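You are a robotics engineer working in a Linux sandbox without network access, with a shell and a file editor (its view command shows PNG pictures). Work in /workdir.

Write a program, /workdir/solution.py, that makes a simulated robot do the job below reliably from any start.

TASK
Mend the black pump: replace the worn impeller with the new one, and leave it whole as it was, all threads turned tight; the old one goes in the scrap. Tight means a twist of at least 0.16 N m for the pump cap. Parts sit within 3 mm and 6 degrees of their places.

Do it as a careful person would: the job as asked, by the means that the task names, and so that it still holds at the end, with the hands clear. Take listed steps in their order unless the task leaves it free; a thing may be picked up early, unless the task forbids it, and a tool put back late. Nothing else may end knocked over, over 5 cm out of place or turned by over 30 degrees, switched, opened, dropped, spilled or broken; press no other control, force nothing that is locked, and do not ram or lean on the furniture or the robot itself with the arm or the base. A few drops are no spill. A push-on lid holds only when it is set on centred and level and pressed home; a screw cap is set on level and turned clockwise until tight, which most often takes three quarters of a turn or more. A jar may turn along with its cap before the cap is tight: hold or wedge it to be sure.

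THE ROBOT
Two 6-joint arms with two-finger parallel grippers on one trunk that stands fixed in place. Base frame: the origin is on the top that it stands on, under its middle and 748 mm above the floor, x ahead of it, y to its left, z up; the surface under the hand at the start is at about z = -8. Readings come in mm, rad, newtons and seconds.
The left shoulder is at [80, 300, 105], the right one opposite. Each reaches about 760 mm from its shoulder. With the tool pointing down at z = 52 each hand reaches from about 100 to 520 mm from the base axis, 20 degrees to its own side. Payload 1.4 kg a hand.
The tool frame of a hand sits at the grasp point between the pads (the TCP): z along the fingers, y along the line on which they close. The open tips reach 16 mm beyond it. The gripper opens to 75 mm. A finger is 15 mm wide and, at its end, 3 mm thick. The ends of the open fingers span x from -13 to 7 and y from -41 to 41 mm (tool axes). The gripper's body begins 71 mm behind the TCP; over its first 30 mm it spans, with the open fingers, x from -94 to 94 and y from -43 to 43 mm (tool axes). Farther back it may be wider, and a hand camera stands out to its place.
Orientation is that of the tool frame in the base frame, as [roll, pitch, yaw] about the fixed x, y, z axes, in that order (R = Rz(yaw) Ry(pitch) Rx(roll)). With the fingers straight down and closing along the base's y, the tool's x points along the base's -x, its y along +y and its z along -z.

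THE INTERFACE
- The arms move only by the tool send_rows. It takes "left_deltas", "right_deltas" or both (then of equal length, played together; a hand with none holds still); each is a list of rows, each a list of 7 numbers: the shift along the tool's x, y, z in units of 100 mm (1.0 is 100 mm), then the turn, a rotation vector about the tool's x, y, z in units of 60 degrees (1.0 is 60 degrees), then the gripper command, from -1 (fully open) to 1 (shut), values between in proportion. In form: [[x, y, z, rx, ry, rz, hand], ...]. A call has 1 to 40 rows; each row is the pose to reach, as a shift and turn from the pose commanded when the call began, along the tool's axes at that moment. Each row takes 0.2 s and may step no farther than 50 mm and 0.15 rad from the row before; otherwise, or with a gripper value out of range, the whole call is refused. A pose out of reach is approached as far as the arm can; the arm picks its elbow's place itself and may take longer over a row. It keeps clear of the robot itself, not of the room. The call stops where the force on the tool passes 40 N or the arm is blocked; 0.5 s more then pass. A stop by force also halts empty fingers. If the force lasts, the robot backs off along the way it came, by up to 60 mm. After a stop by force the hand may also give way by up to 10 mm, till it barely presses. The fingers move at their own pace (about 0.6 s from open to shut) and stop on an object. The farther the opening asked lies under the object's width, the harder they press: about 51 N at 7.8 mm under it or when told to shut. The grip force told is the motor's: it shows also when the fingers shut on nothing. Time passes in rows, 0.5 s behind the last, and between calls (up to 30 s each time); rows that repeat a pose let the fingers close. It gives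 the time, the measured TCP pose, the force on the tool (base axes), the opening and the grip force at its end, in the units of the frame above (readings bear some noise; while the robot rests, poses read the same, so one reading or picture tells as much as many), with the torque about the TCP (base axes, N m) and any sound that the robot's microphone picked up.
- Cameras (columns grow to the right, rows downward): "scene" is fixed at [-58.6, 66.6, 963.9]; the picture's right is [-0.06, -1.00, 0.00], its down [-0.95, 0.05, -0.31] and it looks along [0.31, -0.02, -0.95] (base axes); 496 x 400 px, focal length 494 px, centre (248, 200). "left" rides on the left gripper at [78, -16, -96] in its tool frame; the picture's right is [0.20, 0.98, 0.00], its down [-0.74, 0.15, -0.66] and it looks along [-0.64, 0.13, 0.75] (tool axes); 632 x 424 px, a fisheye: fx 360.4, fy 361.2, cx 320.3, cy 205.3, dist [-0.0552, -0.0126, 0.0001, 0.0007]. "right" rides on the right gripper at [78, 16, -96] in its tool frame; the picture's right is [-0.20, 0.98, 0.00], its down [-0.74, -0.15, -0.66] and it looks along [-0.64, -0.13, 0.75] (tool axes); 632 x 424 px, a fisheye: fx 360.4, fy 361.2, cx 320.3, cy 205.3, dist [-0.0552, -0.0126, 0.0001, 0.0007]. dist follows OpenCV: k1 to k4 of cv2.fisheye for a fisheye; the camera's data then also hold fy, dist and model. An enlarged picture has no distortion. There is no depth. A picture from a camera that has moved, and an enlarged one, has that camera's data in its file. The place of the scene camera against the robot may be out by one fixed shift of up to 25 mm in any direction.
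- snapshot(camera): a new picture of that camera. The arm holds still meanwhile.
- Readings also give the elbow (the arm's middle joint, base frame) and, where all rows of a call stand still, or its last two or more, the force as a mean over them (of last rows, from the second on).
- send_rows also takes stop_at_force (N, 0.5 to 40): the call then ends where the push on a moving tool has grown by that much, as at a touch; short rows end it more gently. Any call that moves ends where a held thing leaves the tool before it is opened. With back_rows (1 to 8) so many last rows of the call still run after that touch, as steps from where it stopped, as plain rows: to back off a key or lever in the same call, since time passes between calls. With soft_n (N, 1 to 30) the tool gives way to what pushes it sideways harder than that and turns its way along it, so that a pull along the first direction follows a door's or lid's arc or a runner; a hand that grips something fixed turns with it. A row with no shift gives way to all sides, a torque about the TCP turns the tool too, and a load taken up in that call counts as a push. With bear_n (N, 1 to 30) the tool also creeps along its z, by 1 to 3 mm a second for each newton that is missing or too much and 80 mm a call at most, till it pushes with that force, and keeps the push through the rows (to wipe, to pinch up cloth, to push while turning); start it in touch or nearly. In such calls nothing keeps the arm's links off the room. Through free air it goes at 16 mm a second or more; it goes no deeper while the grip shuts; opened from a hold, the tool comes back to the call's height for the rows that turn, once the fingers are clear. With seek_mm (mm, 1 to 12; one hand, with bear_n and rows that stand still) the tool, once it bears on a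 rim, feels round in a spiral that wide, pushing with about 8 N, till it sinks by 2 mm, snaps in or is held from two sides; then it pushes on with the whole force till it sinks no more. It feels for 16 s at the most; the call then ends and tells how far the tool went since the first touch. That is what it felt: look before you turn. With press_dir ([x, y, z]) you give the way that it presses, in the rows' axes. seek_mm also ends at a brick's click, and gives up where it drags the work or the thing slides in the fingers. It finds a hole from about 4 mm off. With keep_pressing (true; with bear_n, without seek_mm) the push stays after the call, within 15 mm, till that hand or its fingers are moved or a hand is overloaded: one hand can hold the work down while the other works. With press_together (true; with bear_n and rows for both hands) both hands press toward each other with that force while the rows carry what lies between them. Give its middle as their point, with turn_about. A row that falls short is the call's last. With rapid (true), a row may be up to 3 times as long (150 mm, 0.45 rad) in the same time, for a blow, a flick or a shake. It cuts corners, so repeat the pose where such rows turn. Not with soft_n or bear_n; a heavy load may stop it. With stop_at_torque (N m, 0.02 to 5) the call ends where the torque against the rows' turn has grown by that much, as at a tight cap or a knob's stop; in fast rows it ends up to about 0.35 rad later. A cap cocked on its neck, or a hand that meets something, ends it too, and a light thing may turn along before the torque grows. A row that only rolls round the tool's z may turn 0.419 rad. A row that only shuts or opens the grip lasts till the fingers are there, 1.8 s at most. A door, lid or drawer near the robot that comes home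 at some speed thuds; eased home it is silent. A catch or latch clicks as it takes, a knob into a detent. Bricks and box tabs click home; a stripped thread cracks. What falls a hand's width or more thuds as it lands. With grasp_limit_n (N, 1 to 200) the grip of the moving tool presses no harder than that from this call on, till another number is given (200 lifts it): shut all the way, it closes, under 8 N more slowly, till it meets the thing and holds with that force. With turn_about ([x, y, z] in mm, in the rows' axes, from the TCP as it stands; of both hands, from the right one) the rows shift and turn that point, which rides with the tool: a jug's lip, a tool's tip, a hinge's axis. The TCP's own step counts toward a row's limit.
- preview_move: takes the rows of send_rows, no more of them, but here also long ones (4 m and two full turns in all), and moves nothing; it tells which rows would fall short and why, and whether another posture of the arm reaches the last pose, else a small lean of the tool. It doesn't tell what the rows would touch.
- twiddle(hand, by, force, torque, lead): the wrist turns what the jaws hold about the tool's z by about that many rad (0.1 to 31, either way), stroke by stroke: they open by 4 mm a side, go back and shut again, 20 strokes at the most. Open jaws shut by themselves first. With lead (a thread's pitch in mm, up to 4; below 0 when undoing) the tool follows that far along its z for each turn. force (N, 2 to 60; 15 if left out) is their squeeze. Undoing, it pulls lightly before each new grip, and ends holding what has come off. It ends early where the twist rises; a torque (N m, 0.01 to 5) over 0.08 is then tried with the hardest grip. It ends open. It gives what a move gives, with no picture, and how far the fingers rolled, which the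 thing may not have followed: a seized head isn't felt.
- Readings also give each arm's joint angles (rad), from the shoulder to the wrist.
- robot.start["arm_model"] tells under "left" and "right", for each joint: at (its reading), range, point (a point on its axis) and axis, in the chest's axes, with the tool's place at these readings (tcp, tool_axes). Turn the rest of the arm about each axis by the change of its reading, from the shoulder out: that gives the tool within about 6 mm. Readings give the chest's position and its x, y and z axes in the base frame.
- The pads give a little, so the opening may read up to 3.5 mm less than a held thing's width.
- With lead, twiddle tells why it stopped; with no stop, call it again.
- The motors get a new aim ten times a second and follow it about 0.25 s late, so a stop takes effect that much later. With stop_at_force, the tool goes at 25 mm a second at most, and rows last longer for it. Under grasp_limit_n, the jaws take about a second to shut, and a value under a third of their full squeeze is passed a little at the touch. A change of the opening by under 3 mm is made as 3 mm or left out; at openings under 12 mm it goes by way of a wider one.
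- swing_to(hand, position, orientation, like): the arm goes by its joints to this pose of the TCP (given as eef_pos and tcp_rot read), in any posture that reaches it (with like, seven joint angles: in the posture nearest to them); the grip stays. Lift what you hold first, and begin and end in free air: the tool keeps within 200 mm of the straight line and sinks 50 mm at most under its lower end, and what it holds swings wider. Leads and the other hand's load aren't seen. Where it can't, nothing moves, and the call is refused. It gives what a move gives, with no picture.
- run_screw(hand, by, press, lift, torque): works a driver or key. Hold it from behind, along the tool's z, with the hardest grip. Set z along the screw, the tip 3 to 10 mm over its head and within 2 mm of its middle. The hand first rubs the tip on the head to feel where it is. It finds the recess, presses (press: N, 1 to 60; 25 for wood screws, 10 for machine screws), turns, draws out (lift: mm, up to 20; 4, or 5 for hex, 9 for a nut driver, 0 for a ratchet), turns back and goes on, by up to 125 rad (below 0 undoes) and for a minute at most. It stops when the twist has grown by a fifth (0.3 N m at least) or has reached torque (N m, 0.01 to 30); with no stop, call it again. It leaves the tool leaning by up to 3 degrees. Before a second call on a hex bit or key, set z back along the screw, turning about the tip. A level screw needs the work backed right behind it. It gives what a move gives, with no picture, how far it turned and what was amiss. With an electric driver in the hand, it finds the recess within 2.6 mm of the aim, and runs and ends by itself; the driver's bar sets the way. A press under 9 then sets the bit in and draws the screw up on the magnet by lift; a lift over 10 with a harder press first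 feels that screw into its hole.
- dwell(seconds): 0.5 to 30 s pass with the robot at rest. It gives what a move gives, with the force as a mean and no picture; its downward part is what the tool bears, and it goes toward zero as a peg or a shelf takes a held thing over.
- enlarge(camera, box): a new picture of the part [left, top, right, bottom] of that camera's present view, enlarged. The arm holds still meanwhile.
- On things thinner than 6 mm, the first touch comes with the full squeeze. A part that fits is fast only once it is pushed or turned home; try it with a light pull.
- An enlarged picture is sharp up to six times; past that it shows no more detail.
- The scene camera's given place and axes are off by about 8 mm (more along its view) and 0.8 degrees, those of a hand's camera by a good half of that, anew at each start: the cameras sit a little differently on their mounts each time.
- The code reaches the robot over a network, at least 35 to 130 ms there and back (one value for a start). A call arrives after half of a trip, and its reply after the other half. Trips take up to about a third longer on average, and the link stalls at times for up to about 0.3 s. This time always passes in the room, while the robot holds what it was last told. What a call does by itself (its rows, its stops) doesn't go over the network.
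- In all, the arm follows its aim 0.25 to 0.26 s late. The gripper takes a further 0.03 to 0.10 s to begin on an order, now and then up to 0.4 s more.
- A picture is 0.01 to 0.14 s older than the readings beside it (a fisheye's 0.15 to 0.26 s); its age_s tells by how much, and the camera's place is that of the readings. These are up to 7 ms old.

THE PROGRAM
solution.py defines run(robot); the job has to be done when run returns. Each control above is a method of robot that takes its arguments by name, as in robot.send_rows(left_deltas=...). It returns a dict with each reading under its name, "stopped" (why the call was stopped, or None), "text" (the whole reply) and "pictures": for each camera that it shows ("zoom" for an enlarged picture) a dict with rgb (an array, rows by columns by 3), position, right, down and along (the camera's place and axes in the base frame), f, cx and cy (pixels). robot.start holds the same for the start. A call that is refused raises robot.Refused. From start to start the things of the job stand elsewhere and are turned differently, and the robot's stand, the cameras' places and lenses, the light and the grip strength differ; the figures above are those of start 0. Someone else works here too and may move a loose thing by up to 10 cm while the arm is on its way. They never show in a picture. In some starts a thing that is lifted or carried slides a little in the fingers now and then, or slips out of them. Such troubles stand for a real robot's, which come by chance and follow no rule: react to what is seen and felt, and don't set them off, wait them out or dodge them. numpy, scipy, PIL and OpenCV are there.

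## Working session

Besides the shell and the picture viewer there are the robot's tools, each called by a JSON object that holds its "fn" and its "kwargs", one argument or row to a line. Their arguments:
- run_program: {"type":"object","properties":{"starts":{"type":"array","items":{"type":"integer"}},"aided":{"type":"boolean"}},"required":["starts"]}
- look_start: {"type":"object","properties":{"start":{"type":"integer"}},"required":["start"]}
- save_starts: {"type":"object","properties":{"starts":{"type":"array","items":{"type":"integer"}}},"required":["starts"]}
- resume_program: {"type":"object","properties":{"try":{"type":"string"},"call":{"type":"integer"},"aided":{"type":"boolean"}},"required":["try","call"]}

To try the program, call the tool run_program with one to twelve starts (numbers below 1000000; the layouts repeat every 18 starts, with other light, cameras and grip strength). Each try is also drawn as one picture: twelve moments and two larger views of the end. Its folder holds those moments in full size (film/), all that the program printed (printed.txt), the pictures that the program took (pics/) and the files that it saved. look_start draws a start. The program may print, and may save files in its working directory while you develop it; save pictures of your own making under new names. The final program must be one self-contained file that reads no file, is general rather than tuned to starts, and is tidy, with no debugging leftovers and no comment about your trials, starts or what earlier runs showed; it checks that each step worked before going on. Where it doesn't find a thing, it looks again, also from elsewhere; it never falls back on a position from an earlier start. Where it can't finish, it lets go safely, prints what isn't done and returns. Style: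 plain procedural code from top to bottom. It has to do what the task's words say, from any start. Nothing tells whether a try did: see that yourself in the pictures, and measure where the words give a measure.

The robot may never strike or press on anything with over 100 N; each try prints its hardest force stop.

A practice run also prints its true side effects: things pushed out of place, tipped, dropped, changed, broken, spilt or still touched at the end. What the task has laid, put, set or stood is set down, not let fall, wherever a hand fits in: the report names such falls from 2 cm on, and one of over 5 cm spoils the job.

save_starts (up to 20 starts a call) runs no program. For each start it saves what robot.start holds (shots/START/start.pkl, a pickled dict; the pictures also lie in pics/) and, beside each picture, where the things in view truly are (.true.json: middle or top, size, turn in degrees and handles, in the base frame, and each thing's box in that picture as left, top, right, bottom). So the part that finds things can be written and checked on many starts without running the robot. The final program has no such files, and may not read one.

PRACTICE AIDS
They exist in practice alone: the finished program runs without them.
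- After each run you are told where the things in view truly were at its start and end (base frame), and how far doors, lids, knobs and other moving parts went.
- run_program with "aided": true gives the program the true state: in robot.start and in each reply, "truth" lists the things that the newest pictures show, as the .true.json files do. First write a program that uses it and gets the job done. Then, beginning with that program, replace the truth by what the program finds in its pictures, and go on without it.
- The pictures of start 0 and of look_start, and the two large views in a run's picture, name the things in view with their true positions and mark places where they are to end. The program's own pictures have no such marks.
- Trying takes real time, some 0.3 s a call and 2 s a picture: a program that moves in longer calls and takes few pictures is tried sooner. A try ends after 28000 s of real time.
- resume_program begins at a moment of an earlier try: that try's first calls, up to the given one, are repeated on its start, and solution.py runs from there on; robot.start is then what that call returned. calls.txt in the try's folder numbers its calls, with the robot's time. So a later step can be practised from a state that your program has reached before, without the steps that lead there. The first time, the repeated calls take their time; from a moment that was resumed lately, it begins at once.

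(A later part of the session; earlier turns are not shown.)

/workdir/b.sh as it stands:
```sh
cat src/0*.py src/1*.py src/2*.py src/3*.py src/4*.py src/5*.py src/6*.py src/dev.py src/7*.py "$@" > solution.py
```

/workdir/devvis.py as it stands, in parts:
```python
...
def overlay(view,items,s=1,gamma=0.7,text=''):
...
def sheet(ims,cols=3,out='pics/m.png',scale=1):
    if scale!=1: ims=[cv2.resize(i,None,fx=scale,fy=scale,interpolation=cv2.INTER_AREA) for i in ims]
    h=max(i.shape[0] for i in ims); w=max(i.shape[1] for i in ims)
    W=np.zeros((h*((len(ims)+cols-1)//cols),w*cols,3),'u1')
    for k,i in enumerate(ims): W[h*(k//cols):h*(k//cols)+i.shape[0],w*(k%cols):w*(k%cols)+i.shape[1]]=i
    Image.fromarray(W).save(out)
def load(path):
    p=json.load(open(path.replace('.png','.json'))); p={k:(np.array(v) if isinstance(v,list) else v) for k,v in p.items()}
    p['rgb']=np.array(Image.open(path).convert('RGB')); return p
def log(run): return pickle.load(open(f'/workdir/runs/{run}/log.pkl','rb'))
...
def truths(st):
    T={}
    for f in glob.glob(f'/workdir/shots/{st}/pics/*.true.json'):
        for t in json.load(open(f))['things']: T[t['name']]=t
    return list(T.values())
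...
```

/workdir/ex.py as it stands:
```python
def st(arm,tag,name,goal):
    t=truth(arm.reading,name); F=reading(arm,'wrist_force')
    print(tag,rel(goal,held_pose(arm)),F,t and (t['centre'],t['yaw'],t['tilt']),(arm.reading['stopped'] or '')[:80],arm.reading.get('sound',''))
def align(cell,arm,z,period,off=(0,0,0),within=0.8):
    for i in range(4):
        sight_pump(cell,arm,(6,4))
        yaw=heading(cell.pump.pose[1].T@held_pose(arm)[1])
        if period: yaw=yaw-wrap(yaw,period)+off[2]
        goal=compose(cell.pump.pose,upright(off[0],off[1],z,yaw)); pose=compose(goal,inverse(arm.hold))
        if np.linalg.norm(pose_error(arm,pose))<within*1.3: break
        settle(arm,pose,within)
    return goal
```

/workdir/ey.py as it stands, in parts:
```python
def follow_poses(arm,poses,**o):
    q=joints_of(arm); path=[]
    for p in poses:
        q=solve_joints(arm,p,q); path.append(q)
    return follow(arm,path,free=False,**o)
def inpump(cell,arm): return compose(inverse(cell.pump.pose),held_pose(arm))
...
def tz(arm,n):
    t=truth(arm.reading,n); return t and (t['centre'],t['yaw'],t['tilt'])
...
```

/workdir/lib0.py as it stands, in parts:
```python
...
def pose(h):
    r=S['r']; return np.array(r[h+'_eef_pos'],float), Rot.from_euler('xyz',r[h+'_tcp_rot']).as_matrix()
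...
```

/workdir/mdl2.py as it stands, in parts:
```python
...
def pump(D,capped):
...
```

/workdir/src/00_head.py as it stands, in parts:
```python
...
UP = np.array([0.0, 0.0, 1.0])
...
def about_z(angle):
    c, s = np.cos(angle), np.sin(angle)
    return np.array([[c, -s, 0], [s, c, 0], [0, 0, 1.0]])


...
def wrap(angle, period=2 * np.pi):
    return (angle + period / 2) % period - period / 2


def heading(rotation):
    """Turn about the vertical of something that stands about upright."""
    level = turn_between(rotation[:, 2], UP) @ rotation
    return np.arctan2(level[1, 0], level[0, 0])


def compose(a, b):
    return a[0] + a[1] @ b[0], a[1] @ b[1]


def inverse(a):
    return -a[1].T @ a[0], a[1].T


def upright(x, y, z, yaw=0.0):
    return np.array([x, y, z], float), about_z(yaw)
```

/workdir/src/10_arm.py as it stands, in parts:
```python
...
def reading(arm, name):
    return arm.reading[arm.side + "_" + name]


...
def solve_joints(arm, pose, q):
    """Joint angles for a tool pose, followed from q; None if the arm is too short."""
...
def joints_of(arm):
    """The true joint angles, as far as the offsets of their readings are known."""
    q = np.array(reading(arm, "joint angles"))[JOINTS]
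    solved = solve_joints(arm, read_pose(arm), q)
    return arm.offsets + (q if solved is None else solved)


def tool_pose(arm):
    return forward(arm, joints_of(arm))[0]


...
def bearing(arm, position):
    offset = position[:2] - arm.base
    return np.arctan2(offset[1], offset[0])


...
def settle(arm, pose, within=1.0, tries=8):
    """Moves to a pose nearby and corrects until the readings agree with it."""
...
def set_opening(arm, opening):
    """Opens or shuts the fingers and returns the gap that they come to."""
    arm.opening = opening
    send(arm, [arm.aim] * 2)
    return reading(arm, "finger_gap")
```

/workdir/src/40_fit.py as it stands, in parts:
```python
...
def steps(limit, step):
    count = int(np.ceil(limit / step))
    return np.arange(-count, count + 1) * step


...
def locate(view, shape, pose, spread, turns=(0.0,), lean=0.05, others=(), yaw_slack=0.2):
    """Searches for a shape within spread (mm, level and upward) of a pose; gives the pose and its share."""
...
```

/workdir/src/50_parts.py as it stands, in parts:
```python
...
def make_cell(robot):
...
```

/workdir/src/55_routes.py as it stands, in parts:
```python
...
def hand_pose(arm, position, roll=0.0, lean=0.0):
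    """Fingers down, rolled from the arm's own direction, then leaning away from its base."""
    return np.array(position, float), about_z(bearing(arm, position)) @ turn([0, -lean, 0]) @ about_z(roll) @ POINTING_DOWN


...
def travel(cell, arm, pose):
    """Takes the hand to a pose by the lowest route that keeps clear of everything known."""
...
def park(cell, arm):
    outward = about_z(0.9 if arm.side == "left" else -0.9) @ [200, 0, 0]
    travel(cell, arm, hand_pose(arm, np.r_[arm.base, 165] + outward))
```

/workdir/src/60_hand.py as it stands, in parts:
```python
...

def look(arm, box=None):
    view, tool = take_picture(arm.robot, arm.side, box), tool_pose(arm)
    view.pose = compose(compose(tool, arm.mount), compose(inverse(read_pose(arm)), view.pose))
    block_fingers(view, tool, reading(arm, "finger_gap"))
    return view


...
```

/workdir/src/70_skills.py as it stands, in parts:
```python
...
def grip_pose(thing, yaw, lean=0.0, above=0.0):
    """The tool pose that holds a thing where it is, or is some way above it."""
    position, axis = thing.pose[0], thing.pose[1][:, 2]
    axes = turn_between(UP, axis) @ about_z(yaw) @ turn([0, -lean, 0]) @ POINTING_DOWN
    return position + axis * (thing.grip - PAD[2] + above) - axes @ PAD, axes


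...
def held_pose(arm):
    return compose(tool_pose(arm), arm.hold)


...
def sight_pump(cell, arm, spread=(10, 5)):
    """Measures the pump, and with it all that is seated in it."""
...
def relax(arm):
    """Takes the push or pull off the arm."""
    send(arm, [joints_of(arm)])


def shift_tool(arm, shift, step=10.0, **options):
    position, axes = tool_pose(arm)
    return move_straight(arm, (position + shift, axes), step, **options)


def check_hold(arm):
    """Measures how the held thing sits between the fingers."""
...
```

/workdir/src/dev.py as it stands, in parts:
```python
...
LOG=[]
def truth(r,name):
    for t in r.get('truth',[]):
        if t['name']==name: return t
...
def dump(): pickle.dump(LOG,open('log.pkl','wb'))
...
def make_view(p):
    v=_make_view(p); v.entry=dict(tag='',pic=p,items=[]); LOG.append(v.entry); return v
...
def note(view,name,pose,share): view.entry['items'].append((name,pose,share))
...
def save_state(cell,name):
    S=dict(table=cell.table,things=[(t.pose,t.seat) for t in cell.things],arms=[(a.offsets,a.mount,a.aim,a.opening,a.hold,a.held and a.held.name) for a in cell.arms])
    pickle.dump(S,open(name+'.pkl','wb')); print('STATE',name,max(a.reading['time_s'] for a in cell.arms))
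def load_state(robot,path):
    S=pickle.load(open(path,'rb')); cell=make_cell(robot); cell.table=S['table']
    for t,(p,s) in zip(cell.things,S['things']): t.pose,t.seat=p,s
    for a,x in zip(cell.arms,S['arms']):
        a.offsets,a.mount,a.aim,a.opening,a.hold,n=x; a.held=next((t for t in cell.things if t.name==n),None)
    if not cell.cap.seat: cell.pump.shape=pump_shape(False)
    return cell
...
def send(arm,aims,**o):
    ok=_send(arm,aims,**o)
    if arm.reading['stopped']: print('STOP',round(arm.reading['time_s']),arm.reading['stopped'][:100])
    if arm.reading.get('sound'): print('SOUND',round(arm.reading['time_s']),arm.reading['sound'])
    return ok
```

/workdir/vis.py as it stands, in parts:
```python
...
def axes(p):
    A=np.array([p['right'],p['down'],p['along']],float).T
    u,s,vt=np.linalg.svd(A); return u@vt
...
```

View /workdir/pics/m.png

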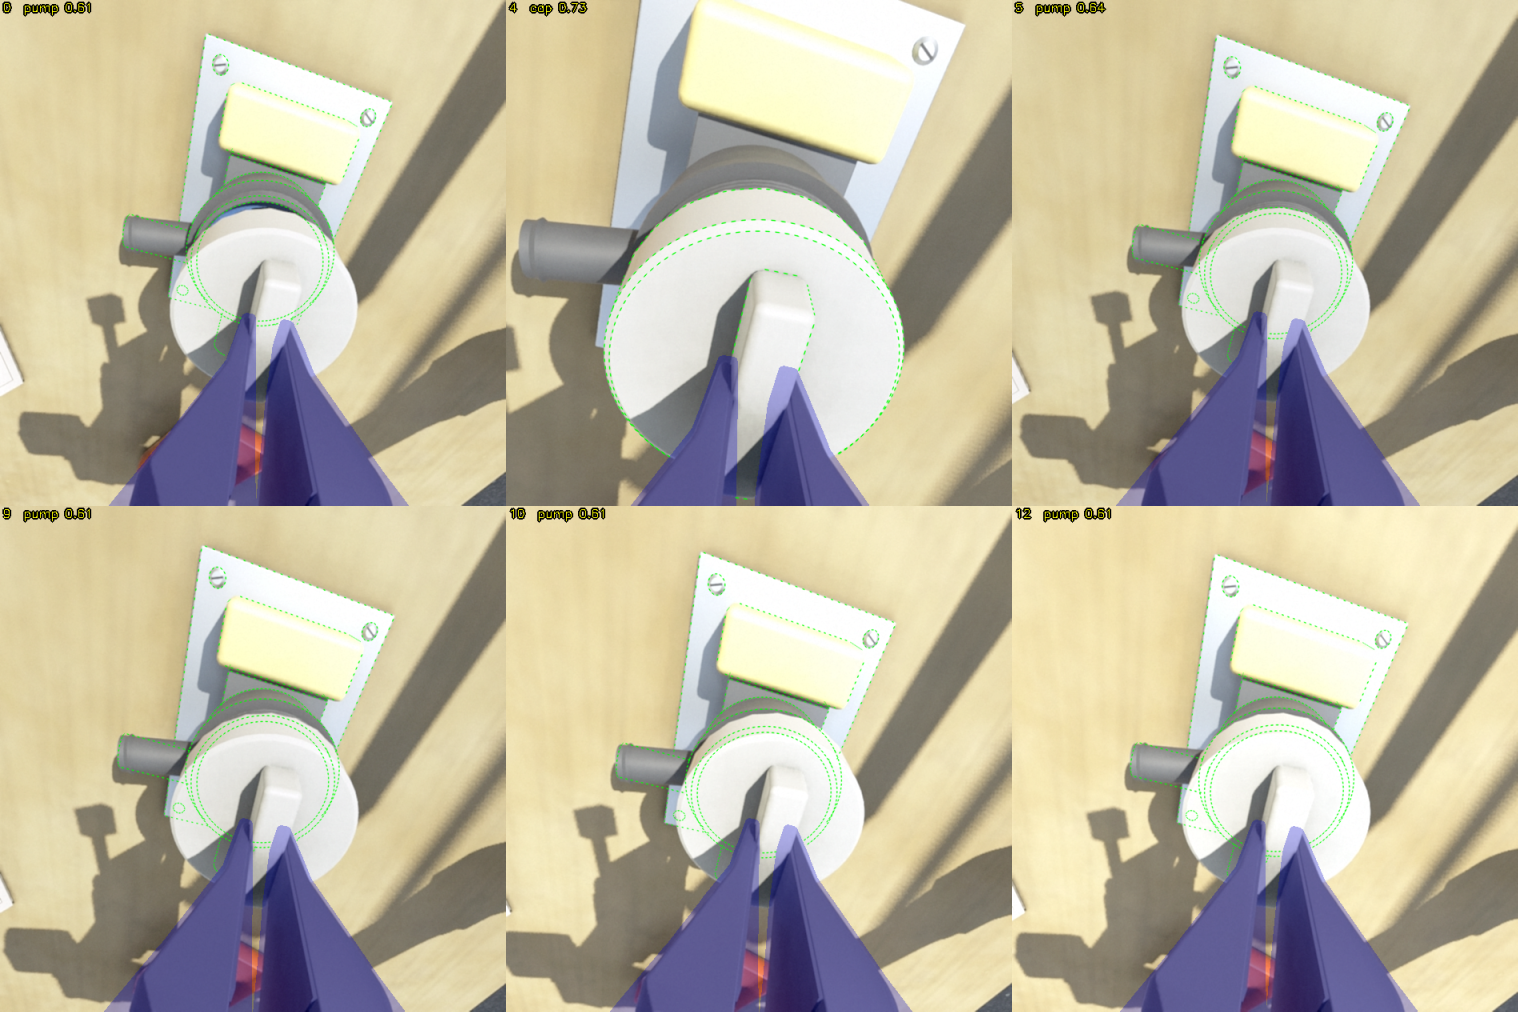

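```bash
cd /workdir && python3 - <<'E'
s=open('src/60_hand.py').read()
s=s.replace('''def look(arm, box=None):
    view, tool''','''def look(arm, box=None):
    """A picture from the hand, taken once the arm is at rest, since pictures lag behind the readings."""
    arm.reading = arm.robot.dwell(seconds=0.5)
    view, tool''')
open('src/60_hand.py','w').write(s)
E
cat > e25.py <<'E'
def twist(cell,arm,by,push,step=.11,**o):
    axis=cell.pump.pose; start=compose(inverse(axis),held_pose(arm)); inv=inverse(arm.hold); yaw=heading(start[1])
    return follow_poses(arm,[compose(compose(axis,upright(0,0,start[0][2]-push+a*3/2/np.pi,yaw+a)),inv) for a in np.linspace(0,by,int(abs(by)/step)+2)[1:]],**o)
def run(robot):
    cell=load_state(robot,'/workdir/runs/029_start8/d.pkl'); arm=cell.arms[0]; N='pump cap'; cap=cell.cap
    g=align(cell,arm,92,0,within=1.5); check_hold(arm)
    h=lambda:inpump(cell,arm)[0][2]
    lg=lambda:print('%.1f/%.0f/%.2f/%.0f'%(h(),reading(arm,'wrist_force')[2],reading(arm,'wrist_torque')[2],np.degrees(heading(inpump(cell,arm)[1]))),tz(arm,N)[0][2],tz(arm,N)[1:],end=' | ')
    g=align(cell,arm,85,0); shift_tool(arm,(75-h())*UP,1.5,free=False); lg()
    b=bearing(arm,cell.pump.pose[0])
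    for stroke in range(4):
        for k in range(3):
            twist(cell,arm,-np.pi/3,4); lg()
        print(); relax(arm); cap.pose=held_pose(arm); cap.seat=inpump(cell,arm); cap.seat=upright(0,0,cap.seat[0][2],heading(cap.seat[1]))
        if stroke==2: save_state(cell,'e')
        set_opening(arm,cap.opening); arm.held=None; shift_tool(arm,25*UP)
        yaw=b+1.6+wrap(heading(cap.pose[1])-b-1.6,np.pi)
        travel(cell,arm,grip_pose(cap,yaw,above=24)); settle(arm,grip_pose(cap,yaw,above=24),2,3)
        v=sight_pump(cell,arm,(5,4)); c,sh=locate(v,cap.shape,cap.pose,(1,4),steps(.3,.06),lean=.005); note(v,'cap',c,sh)
        s=compose(inverse(cell.pump.pose),c); cap.seat=upright(0,0,s[0][2],heading(s[1])); cap.pose=compose(cell.pump.pose,cap.seat); print('seen',s[0],tz(arm,N))
        yaw=b+1.6+wrap(heading(cap.pose[1])-b-1.6,np.pi)
        settle(arm,grip_pose(cap,yaw),1.5,3); relax(arm); set_opening(arm,0)
        hold=compose(inverse(tool_pose(arm)),cap.pose); arm.hold=(hold[0]*[1,0,1],hold[1]); arm.held=cap; cap.seat=None
    dump()
E
sh b.sh ex.py ey.py e25.py
```

```text
(no output)
```

{"fn": "resume_program", "kwargs": {
  "try": "029_start8",
  "call": 308,
  "aided": true
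}}

```text
start 8: the program ran to its end; ended at 501 s after 85 calls; force stops 0; side effects: pump cap is still touched; picture: runs/031_start8/film.png
truly, at the start (base frame, mm): new impeller middle [242.0, -56.0, 8.0], turned 75.0 degrees; pump cap middle [281.0, 121.0, 89.0], turned -130.0 degrees; scrap tray top [441.0, 334.0, 0.0], turned -156.0 degrees; scrap middle [441.0, 334.0, 8.0], turned -156.0 degrees; leaflet middle [529.0, -59.0, 128.0], turned -120.0 degrees
truly, at the end (base frame, mm): new impeller middle [281.0, 121.0, 53.0], turned 111.0 degrees; coin strainer middle [281.0, 121.0, 77.0], turned -130.0 degrees; pump cap middle [281.0, 121.0, 90.0], turned 78.0 degrees; worn impeller middle [435.0, 333.0, 12.0], turned -88.0 degrees; scrap tray top [441.0, 334.0, 0.0], turned -156.0 degrees; scrap middle [441.0, 334.0, 8.0], turned -156.0 degrees; leaflet middle [529.0, -59.0, 128.0], turned -120.0 degrees
 hold [ 1.3  0.3 -0.6] [-0.2 -2.2 -0.7] 0.73
77.4/6/0.06/-177 95.0 (54.0, 0) | 78.5/2/0.09/125 95.0 (-5.0, 0) | 78.0/2/0.12/66 94.0 (-64.0, 0) | 76.3/1/0.11/8 94.0 (-122.0, 0) | 
seen [-0.5 -0.1 76.2] ([281.0, 121.0, 94.0], -122.0, 0)
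76.7/2/0.08/-51 93.0 (180.0, 0) | 76.3/3/0.07/-110 93.0 (121.0, 0) | 75.0/4/0.10/-168 92.0 (63.0, 0) | 
seen [-0.5 -0.2 74.8] ([281.0, 121.0, 92.0], 67.0, 0)
75.3/1/0.09/138 92.0 (9.0, 0) | 75.2/2/0.07/80 91.0 (-50.0, 0) | 74.1/3/0.06/22 91.0 (-107.0, 0) | 
STATE e 458.8
seen [-0.   0.2 73.1] ([281.0, 121.0, 91.0], -108.0, 0)
74.2/4/0.07/-36 91.0 (-165.0, 0) | 74.2/2/0.08/-95 90.0 (136.0, 0) | 72.9/1/0.12/-153 90.0 (78.0, 0) | 
seen [-0.2 -0.  71.9] ([281.0, 121.0, 90.0], 78.0, 0)
```

```bash
cd /workdir && tail -2 runs/031_start8/calls.txt; python3 - <<'E'
s=open('e25.py').read()
open('ez.py','w').write(s[:s.index('def run')])
E
cat > e26.py <<'E'
def run(robot):
    cell=load_state(robot,'/workdir/runs/029_start8/d.pkl'); arm=cell.arms[0]; N='pump cap'; cap=cell.cap
    arm.aim=joints_of(arm); arm.opening=0
    q0=joints_of(arm); q=q0.copy(); print(q0)
    sign=arm.axes[0,2]
    pose=tool_pose(arm); c=cell.pump.pose[0]
    for k in range(1,24):
        a=-0.06*k
        q=solve_joints(arm,(c+about_z(a)@(pose[0]-c),about_z(a)@pose[1]),q); send(arm,[q])
        print('%.0f:%.1f/%.2f'%(np.degrees(a),np.degrees(heading(tool_pose(arm)[1]@pose[1].T)),reading(arm,'wrist_torque')[2]),tz(arm,N)[1],end=' | ')
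        if reading(arm,'wrist_torque')[2]>2: break
    print(tz(arm,N))
E
sh b.sh ex.py ey.py ez.py e26.py
```

```text
392 500.0 s send_rows
393 501.2 s send_rows
```

{"fn": "resume_program", "kwargs": {
  "try": "031_start8",
  "call": 393,
  "aided": true
}}

```text
start 8: the program ran to its end; ended at 511 s after 12 calls; force stops 0; side effects: pump cap is still touched; picture: runs/032_start8/film.png
truly, at the start (base frame, mm): new impeller middle [242.0, -56.0, 8.0], turned 75.0 degrees; pump cap middle [281.0, 121.0, 89.0], turned -130.0 degrees; scrap tray top [441.0, 334.0, 0.0], turned -156.0 degrees; scrap middle [441.0, 334.0, 8.0], turned -156.0 degrees; leaflet middle [529.0, -59.0, 128.0], turned -120.0 degrees
truly, at the end (base frame, mm): new impeller middle [281.0, 121.0, 53.0], turned 111.0 degrees; coin strainer middle [281.0, 121.0, 77.0], turned -130.0 degrees; pump cap middle [281.0, 121.0, 89.0], turned 53.0 degrees; worn impeller middle [435.0, 333.0, 12.0], turned -88.0 degrees; scrap tray top [441.0, 334.0, 0.0], turned -156.0 degrees; scrap middle [441.0, 334.0, 8.0], turned -156.0 degrees; leaflet middle [529.0, -59.0, 128.0], turned -120.0 degrees
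[0.5 0.  1.8 1.3 1.6 1.9]
-3:-1.1/0.16 77.0 | -7:-4.6/0.16 73.0 | -10:-7.5/0.19 70.0 | -14:-11.0/0.27 67.0 | -17:-14.3/0.31 63.0 | -21:-17.5/0.35 60.0 | -24:-21.0/0.32 57.0 | -28:-24.3/0.36 54.0 | -31:-25.1/0.88 53.0 | -34:-26.0/1.34 53.0 | -38:-27.1/1.81 53.0 | -41:-28.1/2.21 53.0 | ([281.0, 121.0, 89.0], 53.0, 0)
```

```bash
cd /workdir && sed -i 's/range(1,24)/range(1,30)/; s/\[2\]>2: break/[2]>6: break/' e26.py && sh b.sh ex.py ey.py ez.py e26.py
```

```text
(no output)
```

{"fn": "resume_program", "kwargs": {
  "try": "031_start8",
  "call": 393,
  "aided": true
}}

```text
start 8: the program ran to its end; ended at 525 s after 29 calls; force stops 0; side effects: pump cap is still touched; picture: runs/033_start8/film.png
truly, at the start (base frame, mm): new impeller middle [242.0, -56.0, 8.0], turned 75.0 degrees; pump cap middle [281.0, 121.0, 89.0], turned -130.0 degrees; scrap tray top [441.0, 334.0, 0.0], turned -156.0 degrees; scrap middle [441.0, 334.0, 8.0], turned -156.0 degrees; leaflet middle [529.0, -59.0, 128.0], turned -120.0 degrees
truly, at the end (base frame, mm): pump cap middle [281.0, 121.0, 89.0], turned 53.0 degrees; worn impeller middle [435.0, 333.0, 12.0], turned -88.0 degrees; scrap tray top [441.0, 334.0, 0.0], turned -156.0 degrees; scrap middle [441.0, 334.0, 8.0], turned -156.0 degrees; leaflet middle [529.0, -59.0, 128.0], turned -120.0 degrees
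[0.5 0.  1.8 1.3 1.6 1.9]
-3:-1.1/0.16 77.0 | -7:-4.6/0.16 73.0 | -10:-7.5/0.19 70.0 | -14:-11.0/0.27 67.0 | -17:-14.3/0.31 63.0 | -21:-17.5/0.35 60.0 | -24:-20.9/0.32 57.0 | -28:-24.5/0.36 53.0 | -31:-25.1/0.88 53.0 | -34:-26.0/1.34 53.0 | -38:-27.1/1.81 53.0 | -41:-28.1/2.21 53.0 | -45:-31.9/2.05 53.0 | -48:-34.9/2.04 53.0 | -52:-37.5/2.14 53.0 | -55:-40.0/2.27 53.0 | -58:-42.5/2.41 53.0 | -62:-45.1/2.51 53.0 | -65:-47.7/2.65 53.0 | -69:-50.1/2.81 53.0 | -72:-52.3/2.95 53.0 | -76:-54.7/3.15 53.0 | -79:-56.8/3.33 53.0 | -83:-58.8/3.57 53.0 | -86:-60.6/3.78 53.0 | -89:-62.5/4.01 53.0 | -93:-64.2/4.31 53.0 | -96:-67.8/4.21 53.0 | -100:-74.3/1.73 53.0 | ([281.0, 121.0, 89.0], 53.0, 0)
```

```bash
cd /workdir
cat > e27.py <<'E'
def run(robot):
    cell=make_cell(robot); T={t['name']:t for t in robot.start['truth']}
    def tr(r): T.update({t['name']:t for t in r.get('truth',[])})
    def scene(box=None):
        r=robot.enlarge(camera='scene',box=box) if box else robot.snapshot(camera='scene')
        LOG.append(dict(tag='scene',pic=next(iter(r['pictures'].values())),items=[],box=box)); tr(r)
    for a in cell.arms:
        a.opening=0
        travel(cell,a,hand_pose(a,np.r_[a.base,165]+[190,0,0])); park(cell,a)
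    scene()
    for box in ([0,0,270,220],[226,0,496,220],[0,180,270,400],[226,180,496,400]): scene(box)
    for a in cell.arms:
        s=1 if a.side=='left' else -1
        for d in (.5,-.1,-.7):
            travel(cell,a,hand_pose(a,np.r_[a.base,165]+about_z(s*d)@[180,0,0])); look(a,None,'hand'); tr(a.reading)
        park(cell,a)
    pickle.dump(T,open('truth.pkl','wb')); dump(); print(sorted(T))
E
sh b.sh e27.py
```

```text
(no output)
```

{"fn": "run_program", "kwargs": {
  "starts": [18,19,20,21,22,23,24,25,26,27,28,29],
  "aided": true
}}

```text
start 18: the program ran to its end; ended at 53 s after 31 calls; force stops 0; side effects: none; picture: runs/034_start18/film.png
truly, at the start (base frame, mm): new impeller middle [253.0, -163.0, 4.0], turned 133.0 degrees; pump cap middle [287.0, 86.0, 86.0], turned -56.0 degrees; scrap tray top [191.0, 251.0, -4.0], turned -117.0 degrees; scrap middle [191.0, 251.0, 5.0], turned -117.0 degrees; leaflet middle [571.0, 74.0, 125.0], turned -102.0 degrees
truly, at the end (base frame, mm): new impeller middle [253.0, -163.0, 4.0], turned 133.0 degrees; pump cap middle [287.0, 86.0, 86.0], turned -56.0 degrees; scrap tray top [191.0, 251.0, -4.0], turned -117.0 degrees; scrap middle [191.0, 251.0, 5.0], turned -117.0 degrees
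['leaflet', 'new impeller', 'pump cap', 'scrap', 'scrap tray']

start 19: the program ran to its end; ended at 52 s after 31 calls; force stops 0; side effects: none; picture: runs/034_start19/film.png
truly, at the start (base frame, mm): new impeller middle [366.0, -184.0, 11.0], turned -179.0 degrees; pump cap middle [285.0, 82.0, 94.0], turned 67.0 degrees; scrap tray top [316.0, 327.0, 3.0], turned -80.0 degrees; scrap middle [316.0, 327.0, 12.0], turned -80.0 degrees; leaflet middle [543.0, 134.0, 132.0], turned -88.0 degrees
truly, at the end (base frame, mm): new impeller middle [366.0, -184.0, 11.0], turned -179.0 degrees; pump cap middle [285.0, 82.0, 94.0], turned 67.0 degrees; scrap tray top [316.0, 327.0, 3.0], turned -80.0 degrees; scrap middle [316.0, 327.0, 12.0], turned -80.0 degrees
['leaflet', 'new impeller', 'pump cap', 'scrap', 'scrap tray']

start 20: the program ran to its end; ended at 44 s after 30 calls; force stops 0; side effects: none; picture: runs/034_start20/film.png
truly, at the start (base frame, mm): new impeller middle [234.0, -67.0, 12.0], turned 45.0 degrees; pump cap middle [298.0, -185.0, 95.0], turned 134.0 degrees; scrap tray top [112.0, -120.0, 4.0], turned -26.0 degrees; leaflet middle [583.0, -73.0, 133.0], turned -52.0 degrees; scrap middle [112.0, -120.0, 12.0], turned -26.0 degrees
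truly, at the end (base frame, mm): new impeller middle [234.0, -67.0, 12.0], turned 45.0 degrees; pump cap middle [298.0, -185.0, 95.0], turned 134.0 degrees; scrap tray top [112.0, -120.0, 4.0], turned -26.0 degrees; scrap middle [112.0, -120.0, 12.0], turned -26.0 degrees
STOP 6 stopped in row 9 (left hand): the arm was blocked (forearm on something outside); the commanded pose
STOP 14 stopped in row 3 (left hand): the arm was blocked; the commanded pose is now the measured one
STOP 26 stopped in row 17 (left hand): the arm was blocked (forearm on something outside); the commanded pos
['leaflet', 'new impeller', 'pump cap', 'scrap', 'scrap tray']

start 21: the program ran to its end; ended at 46 s after 30 calls; force stops 0; side effects: none; picture: runs/034_start21/film.png
truly, at the start (base frame, mm): new impeller middle [511.0, -306.0, 3.0], turned 14.0 degrees; pump cap middle [402.0, -195.0, 84.0], turned -40.0 degrees; scrap tray top [232.0, -121.0, -5.0], turned -22.0 degrees; scrap middle [232.0, -121.0, 3.0], turned -22.0 degrees; leaflet middle [476.0, -28.0, 124.0], turned -44.0 degrees
truly, at the end (base frame, mm): new impeller middle [511.0, -306.0, 3.0], turned 14.0 degrees; pump cap middle [402.0, -195.0, 84.0], turned -40.0 degrees; scrap tray top [232.0, -121.0, -5.0], turned -22.0 degrees; scrap middle [232.0, -121.0, 3.0], turned -22.0 degrees
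STOP 6 stopped in row 10 (left hand): the arm was blocked; the commanded pose is now the measured one
STOP 15 stopped in row 2 (left hand): the arm was blocked; the commanded pose is now the measured one
STOP 28 stopped in row 18 (left hand): the arm was blocked; the commanded pose is now the measured one
['leaflet', 'new impeller', 'pump cap', 'scrap', 'scrap tray']

start 22: the program ran to its end; ended at 50 s after 31 calls; force stops 0; side effects: none; picture: runs/034_start22/film.png
truly, at the start (base frame, mm): new impeller middle [236.0, -372.0, 3.0], turned -105.0 degrees; pump cap middle [343.0, -224.0, 85.0], turned 94.0 degrees; scrap tray top [266.0, 51.0, -5.0], turned -69.0 degrees; scrap middle [266.0, 51.0, 3.0], turned -69.0 degrees; leaflet middle [613.0, -97.0, 123.0], turned -53.0 degrees
truly, at the end (base frame, mm): new impeller middle [236.0, -372.0, 3.0], turned -105.0 degrees; pump cap middle [343.0, -224.0, 85.0], turned 94.0 degrees; scrap tray top [266.0, 51.0, -5.0], turned -69.0 degrees; enamel mug middle [48.0, 680.0, 31.0], turned -10.0 degrees; scrap middle [266.0, 51.0, 3.0], turned -69.0 degrees
['enamel mug', 'leaflet', 'new impeller', 'pump cap', 'scrap', 'scrap tray']

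start 23: the program ran to its end; ended at 50 s after 31 calls; force stops 0; side effects: none; picture: runs/034_start23/film.png
truly, at the start (base frame, mm): new impeller middle [494.0, -201.0, 5.0], turned -81.0 degrees; pump cap middle [351.0, -176.0, 86.0], turned -46.0 degrees; scrap tray top [125.0, -84.0, -3.0], turned -29.0 degrees; leaflet middle [579.0, -8.0, 125.0], turned -50.0 degrees; scrap middle [125.0, -84.0, 5.0], turned -29.0 degrees
truly, at the end (base frame, mm): new impeller middle [494.0, -201.0, 5.0], turned -81.0 degrees; pump cap middle [351.0, -176.0, 86.0], turned -46.0 degrees; scrap tray top [125.0, -84.0, -3.0], turned -29.0 degrees; scrap middle [125.0, -84.0, 5.0], turned -29.0 degrees
['leaflet', 'new impeller', 'pump cap', 'scrap', 'scrap tray']

start 24: the program ran to its end; ended at 52 s after 31 calls; force stops 0; side effects: none; picture: runs/034_start24/film.png
truly, at the start (base frame, mm): new impeller middle [349.0, -457.0, 11.0], turned 100.0 degrees; pump cap middle [246.0, -289.0, 93.0], turned -88.0 degrees; scrap tray top [121.0, -136.0, 3.0], turned -94.0 degrees; leaflet middle [525.0, -250.0, 132.0], turned -91.0 degrees; scrap middle [121.0, -136.0, 12.0], turned -94.0 degrees; enamel mug middle [574.0, 603.0, 39.0], turned -48.0 degrees
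truly, at the end (base frame, mm): new impeller middle [349.0, -457.0, 11.0], turned 100.0 degrees; pump cap middle [246.0, -289.0, 93.0], turned -88.0 degrees; scrap tray top [121.0, -136.0, 3.0], turned -94.0 degrees; scrap middle [121.0, -136.0, 12.0], turned -94.0 degrees; leaflet middle [525.0, -250.0, 132.0], turned -91.0 degrees; enamel mug middle [574.0, 603.0, 39.0], turned -48.0 degrees
['enamel mug', 'leaflet', 'new impeller', 'pump cap', 'scrap', 'scrap tray']

start 25: the program ran to its end; ended at 46 s after 30 calls; force stops 0; side effects: none; picture: runs/034_start25/film.png
truly, at the start (base frame, mm): new impeller middle [447.0, -431.0, 3.0], turned -68.0 degrees; pump cap middle [311.0, -203.0, 84.0], turned -46.0 degrees; scrap tray top [196.0, -61.0, -5.0], turned -65.0 degrees; leaflet middle [554.0, -131.0, 123.0], turned -54.0 degrees; scrap middle [196.0, -61.0, 3.0], turned -65.0 degrees
truly, at the end (base frame, mm): new impeller middle [447.0, -431.0, 3.0], turned -68.0 degrees; pump cap middle [311.0, -203.0, 84.0], turned -46.0 degrees; scrap tray top [196.0, -61.0, -5.0], turned -65.0 degrees; scrap middle [196.0, -61.0, 3.0], turned -65.0 degrees
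STOP 6 stopped in row 9 (left hand): the arm was blocked; the commanded pose is now the measured one
STOP 15 stopped in row 3 (left hand): the arm was blocked (forearm on something outside); the commanded pose
STOP 28 stopped in row 17 (left hand): the arm was blocked; the commanded pose is now the measured one
['leaflet', 'new impeller', 'pump cap', 'scrap', 'scrap tray']

start 26: the program ran to its end; ended at 51 s after 31 calls; force stops 0; side effects: none; picture: runs/034_start26/film.png
truly, at the start (base frame, mm): new impeller middle [242.0, -56.0, 8.0], turned 75.0 degrees; pump cap middle [281.0, 121.0, 89.0], turned -130.0 degrees; scrap tray top [441.0, 334.0, 0.0], turned -156.0 degrees; scrap middle [441.0, 334.0, 8.0], turned -156.0 degrees; leaflet middle [529.0, -59.0, 128.0], turned -120.0 degrees
truly, at the end (base frame, mm): new impeller middle [242.0, -56.0, 8.0], turned 75.0 degrees; pump cap middle [281.0, 121.0, 89.0], turned -130.0 degrees; scrap tray top [441.0, 334.0, 0.0], turned -156.0 degrees; scrap middle [441.0, 334.0, 8.0], turned -156.0 degrees
['leaflet', 'new impeller', 'pump cap', 'scrap', 'scrap tray']

start 27: the program ran to its end; ended at 48 s after 31 calls; force stops 0; side effects: none; picture: runs/034_start27/film.png
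truly, at the start (base frame, mm): new impeller middle [188.0, -35.0, 6.0], turned 128.0 degrees; pump cap middle [338.0, 151.0, 88.0], turned -60.0 degrees; scrap tray top [447.0, 389.0, -2.0], turned -108.0 degrees; scrap middle [447.0, 389.0, 7.0], turned -108.0 degrees; leaflet middle [510.0, 4.0, 127.0], turned -129.0 degrees
truly, at the end (base frame, mm): new impeller middle [188.0, -35.0, 6.0], turned 128.0 degrees; pump cap middle [338.0, 151.0, 88.0], turned -60.0 degrees; scrap tray top [447.0, 389.0, -2.0], turned -108.0 degrees; scrap middle [447.0, 389.0, 7.0], turned -108.0 degrees
['leaflet', 'new impeller', 'pump cap', 'scrap', 'scrap tray']

start 28: the program ran to its end; ended at 44 s after 30 calls; force stops 0; side effects: none; picture: runs/034_start28/film.png
truly, at the start (base frame, mm): new impeller middle [226.0, -76.0, 11.0], turned 131.0 degrees; pump cap middle [282.0, 118.0, 93.0], turned 8.0 degrees; scrap tray top [439.0, 244.0, 3.0], turned -161.0 degrees; scrap middle [439.0, 244.0, 11.0], turned -161.0 degrees; leaflet middle [513.0, -60.0, 131.0], turned -148.0 degrees
truly, at the end (base frame, mm): new impeller middle [226.0, -76.0, 11.0], turned 131.0 degrees; pump cap middle [282.0, 118.0, 93.0], turned 8.0 degrees; scrap tray top [439.0, 244.0, 3.0], turned -161.0 degrees; scrap middle [439.0, 244.0, 11.0], turned -161.0 degrees; leaflet middle [513.0, -60.0, 131.0], turned -148.0 degrees
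STOP 11 stopped in row 10 (right hand): the arm was blocked; the commanded pose is now the measured one
STOP 44 stopped in row 18 (right hand): the arm was blocked; the commanded pose is now the measured one
['leaflet', 'new impeller', 'pump cap', 'scrap', 'scrap tray']

start 29: the program ran to its end; ended at 50 s after 31 calls; force stops 0; side effects: none; picture: runs/034_start29/film.png
truly, at the start (base frame, mm): new impeller middle [340.0, -76.0, 4.0], turned 152.0 degrees; pump cap middle [313.0, 73.0, 87.0], turned 123.0 degrees; scrap tray top [205.0, 211.0, -4.0], turned -101.0 degrees; scrap middle [205.0, 211.0, 5.0], turned -101.0 degrees; leaflet middle [590.0, -62.0, 125.0], turned -114.0 degrees
truly, at the end (base frame, mm): new impeller middle [340.0, -76.0, 4.0], turned 152.0 degrees; pump cap middle [313.0, 73.0, 87.0], turned 123.0 degrees; scrap tray top [205.0, 211.0, -4.0], turned -101.0 degrees; scrap middle [205.0, 211.0, 5.0], turned -101.0 degrees
['leaflet', 'new impeller', 'pump cap', 'scrap', 'scrap tray']
```

View /workdir/runs/034_start20/film.png

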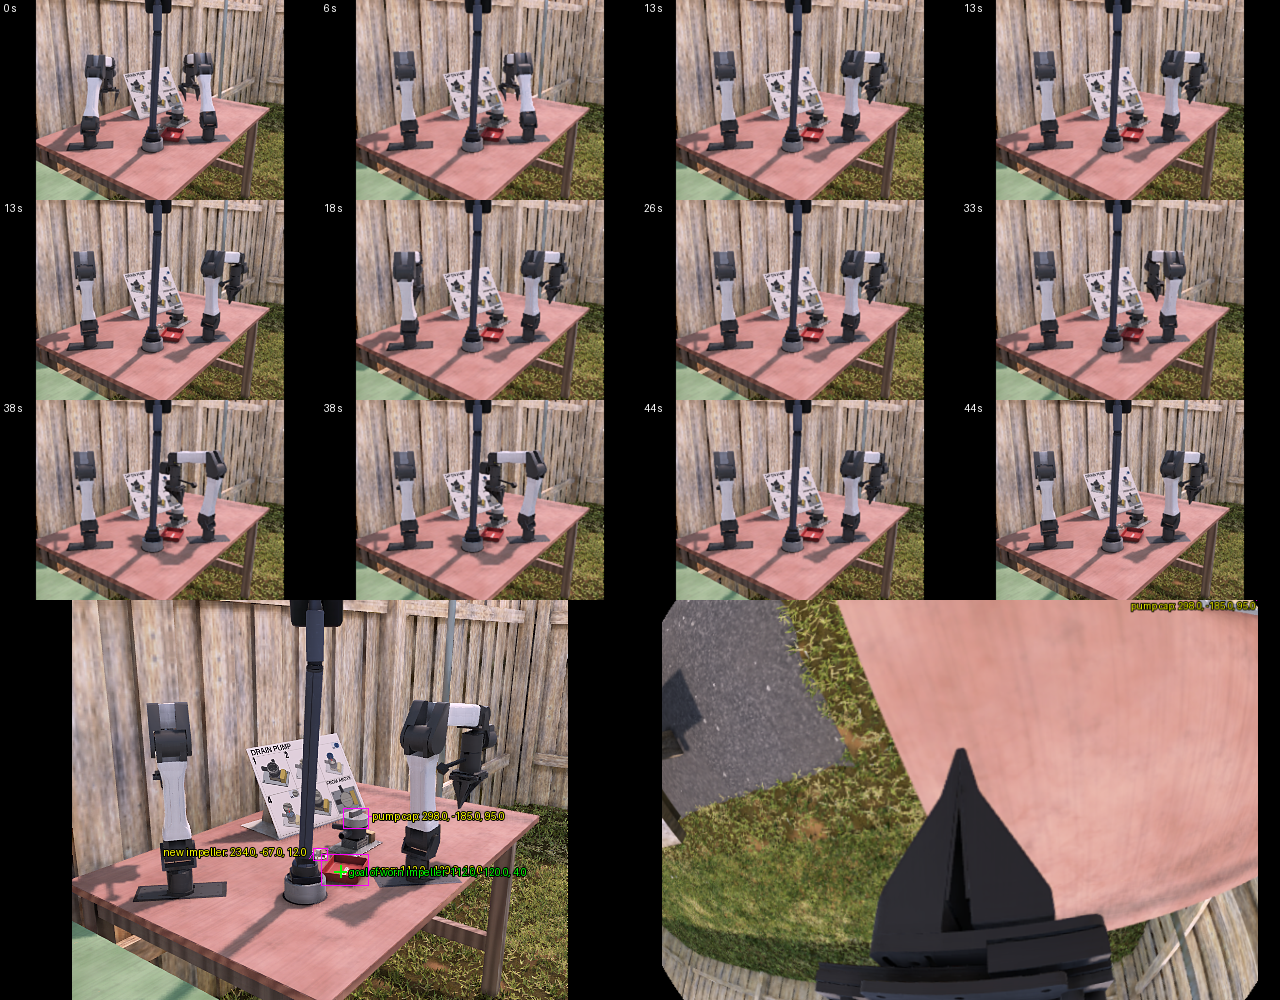

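```bash
cd /workdir && cat > t.py <<'E'
from devvis import *
ims=[]
for s in range(18,30):
    L=log(f'034_start{s}'); v=make_view(L[0]['pic']); ims.append(overlay(v,[],text=f"{s} {v.pose[0].round()}",gamma=1))
sheet(ims,4,scale=.8)
for s in (20,21,25,28):
    for e in log(f'034_start{s}'):
        if e['tag']=='hand': print(s,e['side'],e['q'],e['tool'][0])
E
python3 t.py; cat runs/034_start20/printed.txt
```

```text
20 left [-0.2  -0.14  1.8   1.52  1.58 -0.01] [234.2 337.1 167.3]
20 left [ 0.09 -0.17  1.82  1.49  1.57  0.01] [240.8 281.9 165.4]
20 left [ 0.69 -0.18  1.83  1.49  1.57 -0.02] [197.5 187.5 165.5]
20 right [-0.49 -0.17  1.83  1.5   1.56 -0.  ] [ 216.4 -380.4  164. ]
20 right [ 0.11 -0.16  1.81  1.49  1.57  0.  ] [ 240.3 -278.8  165.2]
20 right [ 0.71 -0.17  1.81  1.49  1.57 -0.  ] [ 197.7 -180.7  166.1]
21 left [-0.44 -0.15  1.8   1.51  1.58 -0.  ] [223.  379.4 166.1]
21 left [ 0.1  -0.17  1.82  1.49  1.57 -0.  ] [239.9 280.5 164.1]
21 left [ 0.7  -0.17  1.83  1.49  1.57 -0.  ] [195.8 184.  165. ]
21 right [-0.47 -0.19  1.84  1.5   1.57  0.01] [ 214.4 -378.7  164.6]
21 right [ 0.12 -0.17  1.84  1.49  1.56  0.01] [ 235.4 -277.3  162.7]
21 right [ 0.71 -0.16  1.83  1.49  1.57  0.01] [ 196.  -182.5  161.8]
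25 left [-0.37 -0.17  1.81  1.51  1.57  0.  ] [226.2 364.7 167.3]
25 left [ 0.1  -0.17  1.82  1.49  1.56 -0.02] [240.8 281.  165.3]
25 left [ 0.7  -0.18  1.83  1.5   1.57  0.01] [195.3 186.  165.8]
25 right [-0.48 -0.24  1.86  1.47  1.56 -0.  ] [ 214.3 -378.9  166. ]
25 right [ 0.12 -0.22  1.86  1.45  1.56  0.01] [ 236.6 -276.2  163.6]
25 right [ 0.72 -0.22  1.85  1.45  1.56  0.  ] [ 195.5 -179.9  164.4]
28 left [-0.48 -0.24  1.87  1.45  1.56 -0.  ] [215.5 380.5 163.4]
28 left [ 0.1  -0.21  1.85  1.45  1.57  0.01] [239.4 280.2 164.5]
28 left [ 0.7  -0.23  1.85  1.45  1.56 -0.01] [196.9 183.3 166.2]
28 right [-0.5  -0.18  1.83  1.48  1.57  0.  ] [ 218.9 -386.4  165.2]
28 right [ 0.1  -0.16  1.82  1.49  1.56 -0.02] [ 241.6 -280.7  163.1]
28 right [ 0.7  -0.18  1.83  1.49  1.57  0.01] [ 196.8 -184.8  164. ]
STOP 6 stopped in row 9 (left hand): the arm was blocked (forearm on something outside); the commanded pose
STOP 14 stopped in row 3 (left hand): the arm was blocked; the commanded pose is now the measured one
STOP 26 stopped in row 17 (left hand): the arm was blocked (forearm on something outside); the commanded pos
['leaflet', 'new impeller', 'pump cap', 'scrap', 'scrap tray']
```

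View /workdir/pics/m.png

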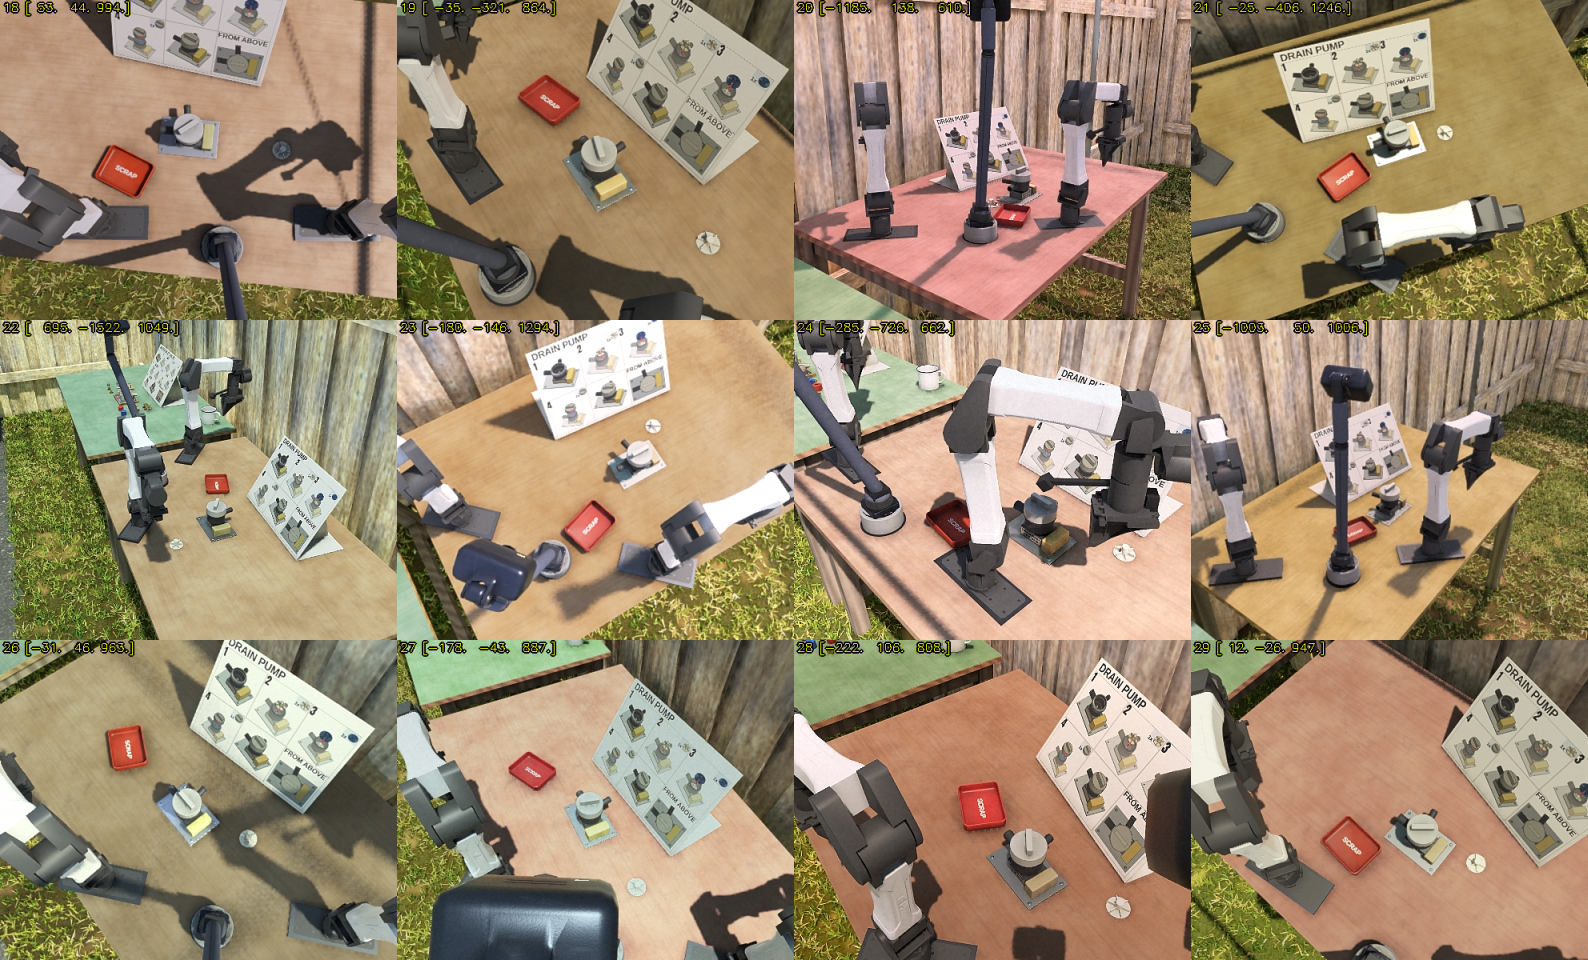

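```bash
cd /workdir && cat > t.py <<'E'
from devvis import *
for s in range(18):
    r=pickle.load(open(f'shots/{s}/start.pkl','rb')); T={t['name']:t for t in truths(s)}
    print(s,r['left_eef_pos'],r['right_eef_pos'],np.array(r['left_joint angles'])[[0,1,3,4]],np.array(r['right_joint angles'])[[0,1,3,4]],T['leaflet']['centre'],T['leaflet']['yaw'])
ims=[]
for s,idx in ((20,(5,6)),(21,(5,6)),(28,(8,9))):
    L=log(f'034_start{s}')
    ims+=[overlay(make_view(L[i]['pic']),[],text=f'{s} {i}') for i in idx]
sheet(ims,2,scale=1)
E
python3 t.py
```

```text
0 [397.9, 293.7, 114.0] [397.6, -294.2, 121.3] [0.01 0.44 1.33 1.38] [0.01 0.45 1.29 1.42] [571.0, 74.0, 125.0] -102.0
1 [397.7, 294.6, 113.9] [397.6, -294.9, 121.9] [0.01 0.44 1.33 1.38] [0.01 0.45 1.28 1.43] [543.0, 134.0, 132.0] -88.0
2 [386.6, 216.1, 114.6] [397.3, -294.5, 121.7] [0.22 0.43 1.34 1.38] [0.01 0.45 1.28 1.43] [583.0, -73.0, 133.0] -52.0
3 [387.4, 219.8, 124.8] [398.5, -294.1, 121.5] [0.21 0.44 1.29 1.42] [0.01 0.45 1.28 1.42] [476.0, -28.0, 124.0] -44.0
4 [306.1, 295.0, 123.1] [397.4, -294.5, 121.3] [0.01 0.07 1.76 1.32] [0.01 0.45 1.28 1.43] [613.0, -97.0, 123.0] -53.0
5 [305.4, 295.0, 143.9] [397.6, -293.8, 121.9] [0.01 0.08 1.67 1.41] [0.01 0.45 1.29 1.43] [579.0, -8.0, 125.0] -50.0
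6 [398.1, 293.2, 120.0] [396.6, -294.6, 126.5] [0.01 0.44 1.31 1.41] [0.01 0.44 1.28 1.43] [525.0, -250.0, 132.0] -91.0
7 [386.9, 217.9, 135.1] [398.2, -293.7, 121.3] [0.21 0.44 1.25 1.46] [0.01 0.45 1.28 1.43] [554.0, -131.0, 123.0] -54.0
8 [396.8, 293.9, 118.0] [306.3, -295.2, 124.9] [0.01 0.44 1.32 1.4 ] [0.01 0.08 1.74 1.33] [529.0, -59.0, 128.0] -120.0
9 [397.3, 294.2, 117.5] [306.3, -294.7, 124.1] [0.01 0.44 1.32 1.4 ] [0.01 0.08 1.75 1.33] [510.0, 4.0, 127.0] -129.0
10 [397.3, 293.9, 118.7] [306.1, -294.7, 125.4] [0.01 0.44 1.31 1.4 ] [0.01 0.08 1.75 1.33] [513.0, -60.0, 131.0] -148.0
11 [397.7, 294.0, 117.0] [387.8, -220.1, 124.5] [0.01 0.44 1.32 1.4 ] [0.21 0.44 1.29 1.42] [590.0, -62.0, 125.0] -114.0
12 [387.3, 219.6, 146.1] [397.8, -294.6, 121.8] [0.21 0.45 1.19 1.51] [0.01 0.45 1.28 1.43] [579.0, -33.0, 130.0] -32.0
13 [397.2, 294.2, 113.8] [398.0, -293.9, 121.3] [0.01 0.44 1.33 1.38] [0.01 0.45 1.29 1.42] [516.0, 184.0, 124.0] -105.0
14 [299.1, 242.7, 127.4] [397.6, -294.7, 121.4] [0.19 0.07 1.75 1.33] [0.01 0.45 1.29 1.43] [488.0, -126.0, 125.0] -64.0
15 [305.9, 294.6, 124.4] [398.1, -294.5, 121.5] [0.01 0.07 1.75 1.32] [0.01 0.45 1.28 1.43] [619.0, -28.0, 123.0] -52.0
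16 [398.6, 294.2, 113.9] [397.8, -294.5, 121.2] [0.01 0.44 1.33 1.38] [0.01 0.45 1.28 1.43] [601.0, -63.0, 132.0] -82.0
17 [387.6, 217.2, 131.4] [397.8, -295.1, 120.8] [0.21 0.44 1.26 1.45] [0.01 0.46 1.28 1.42] [559.0, -36.0, 123.0] -39.0
```

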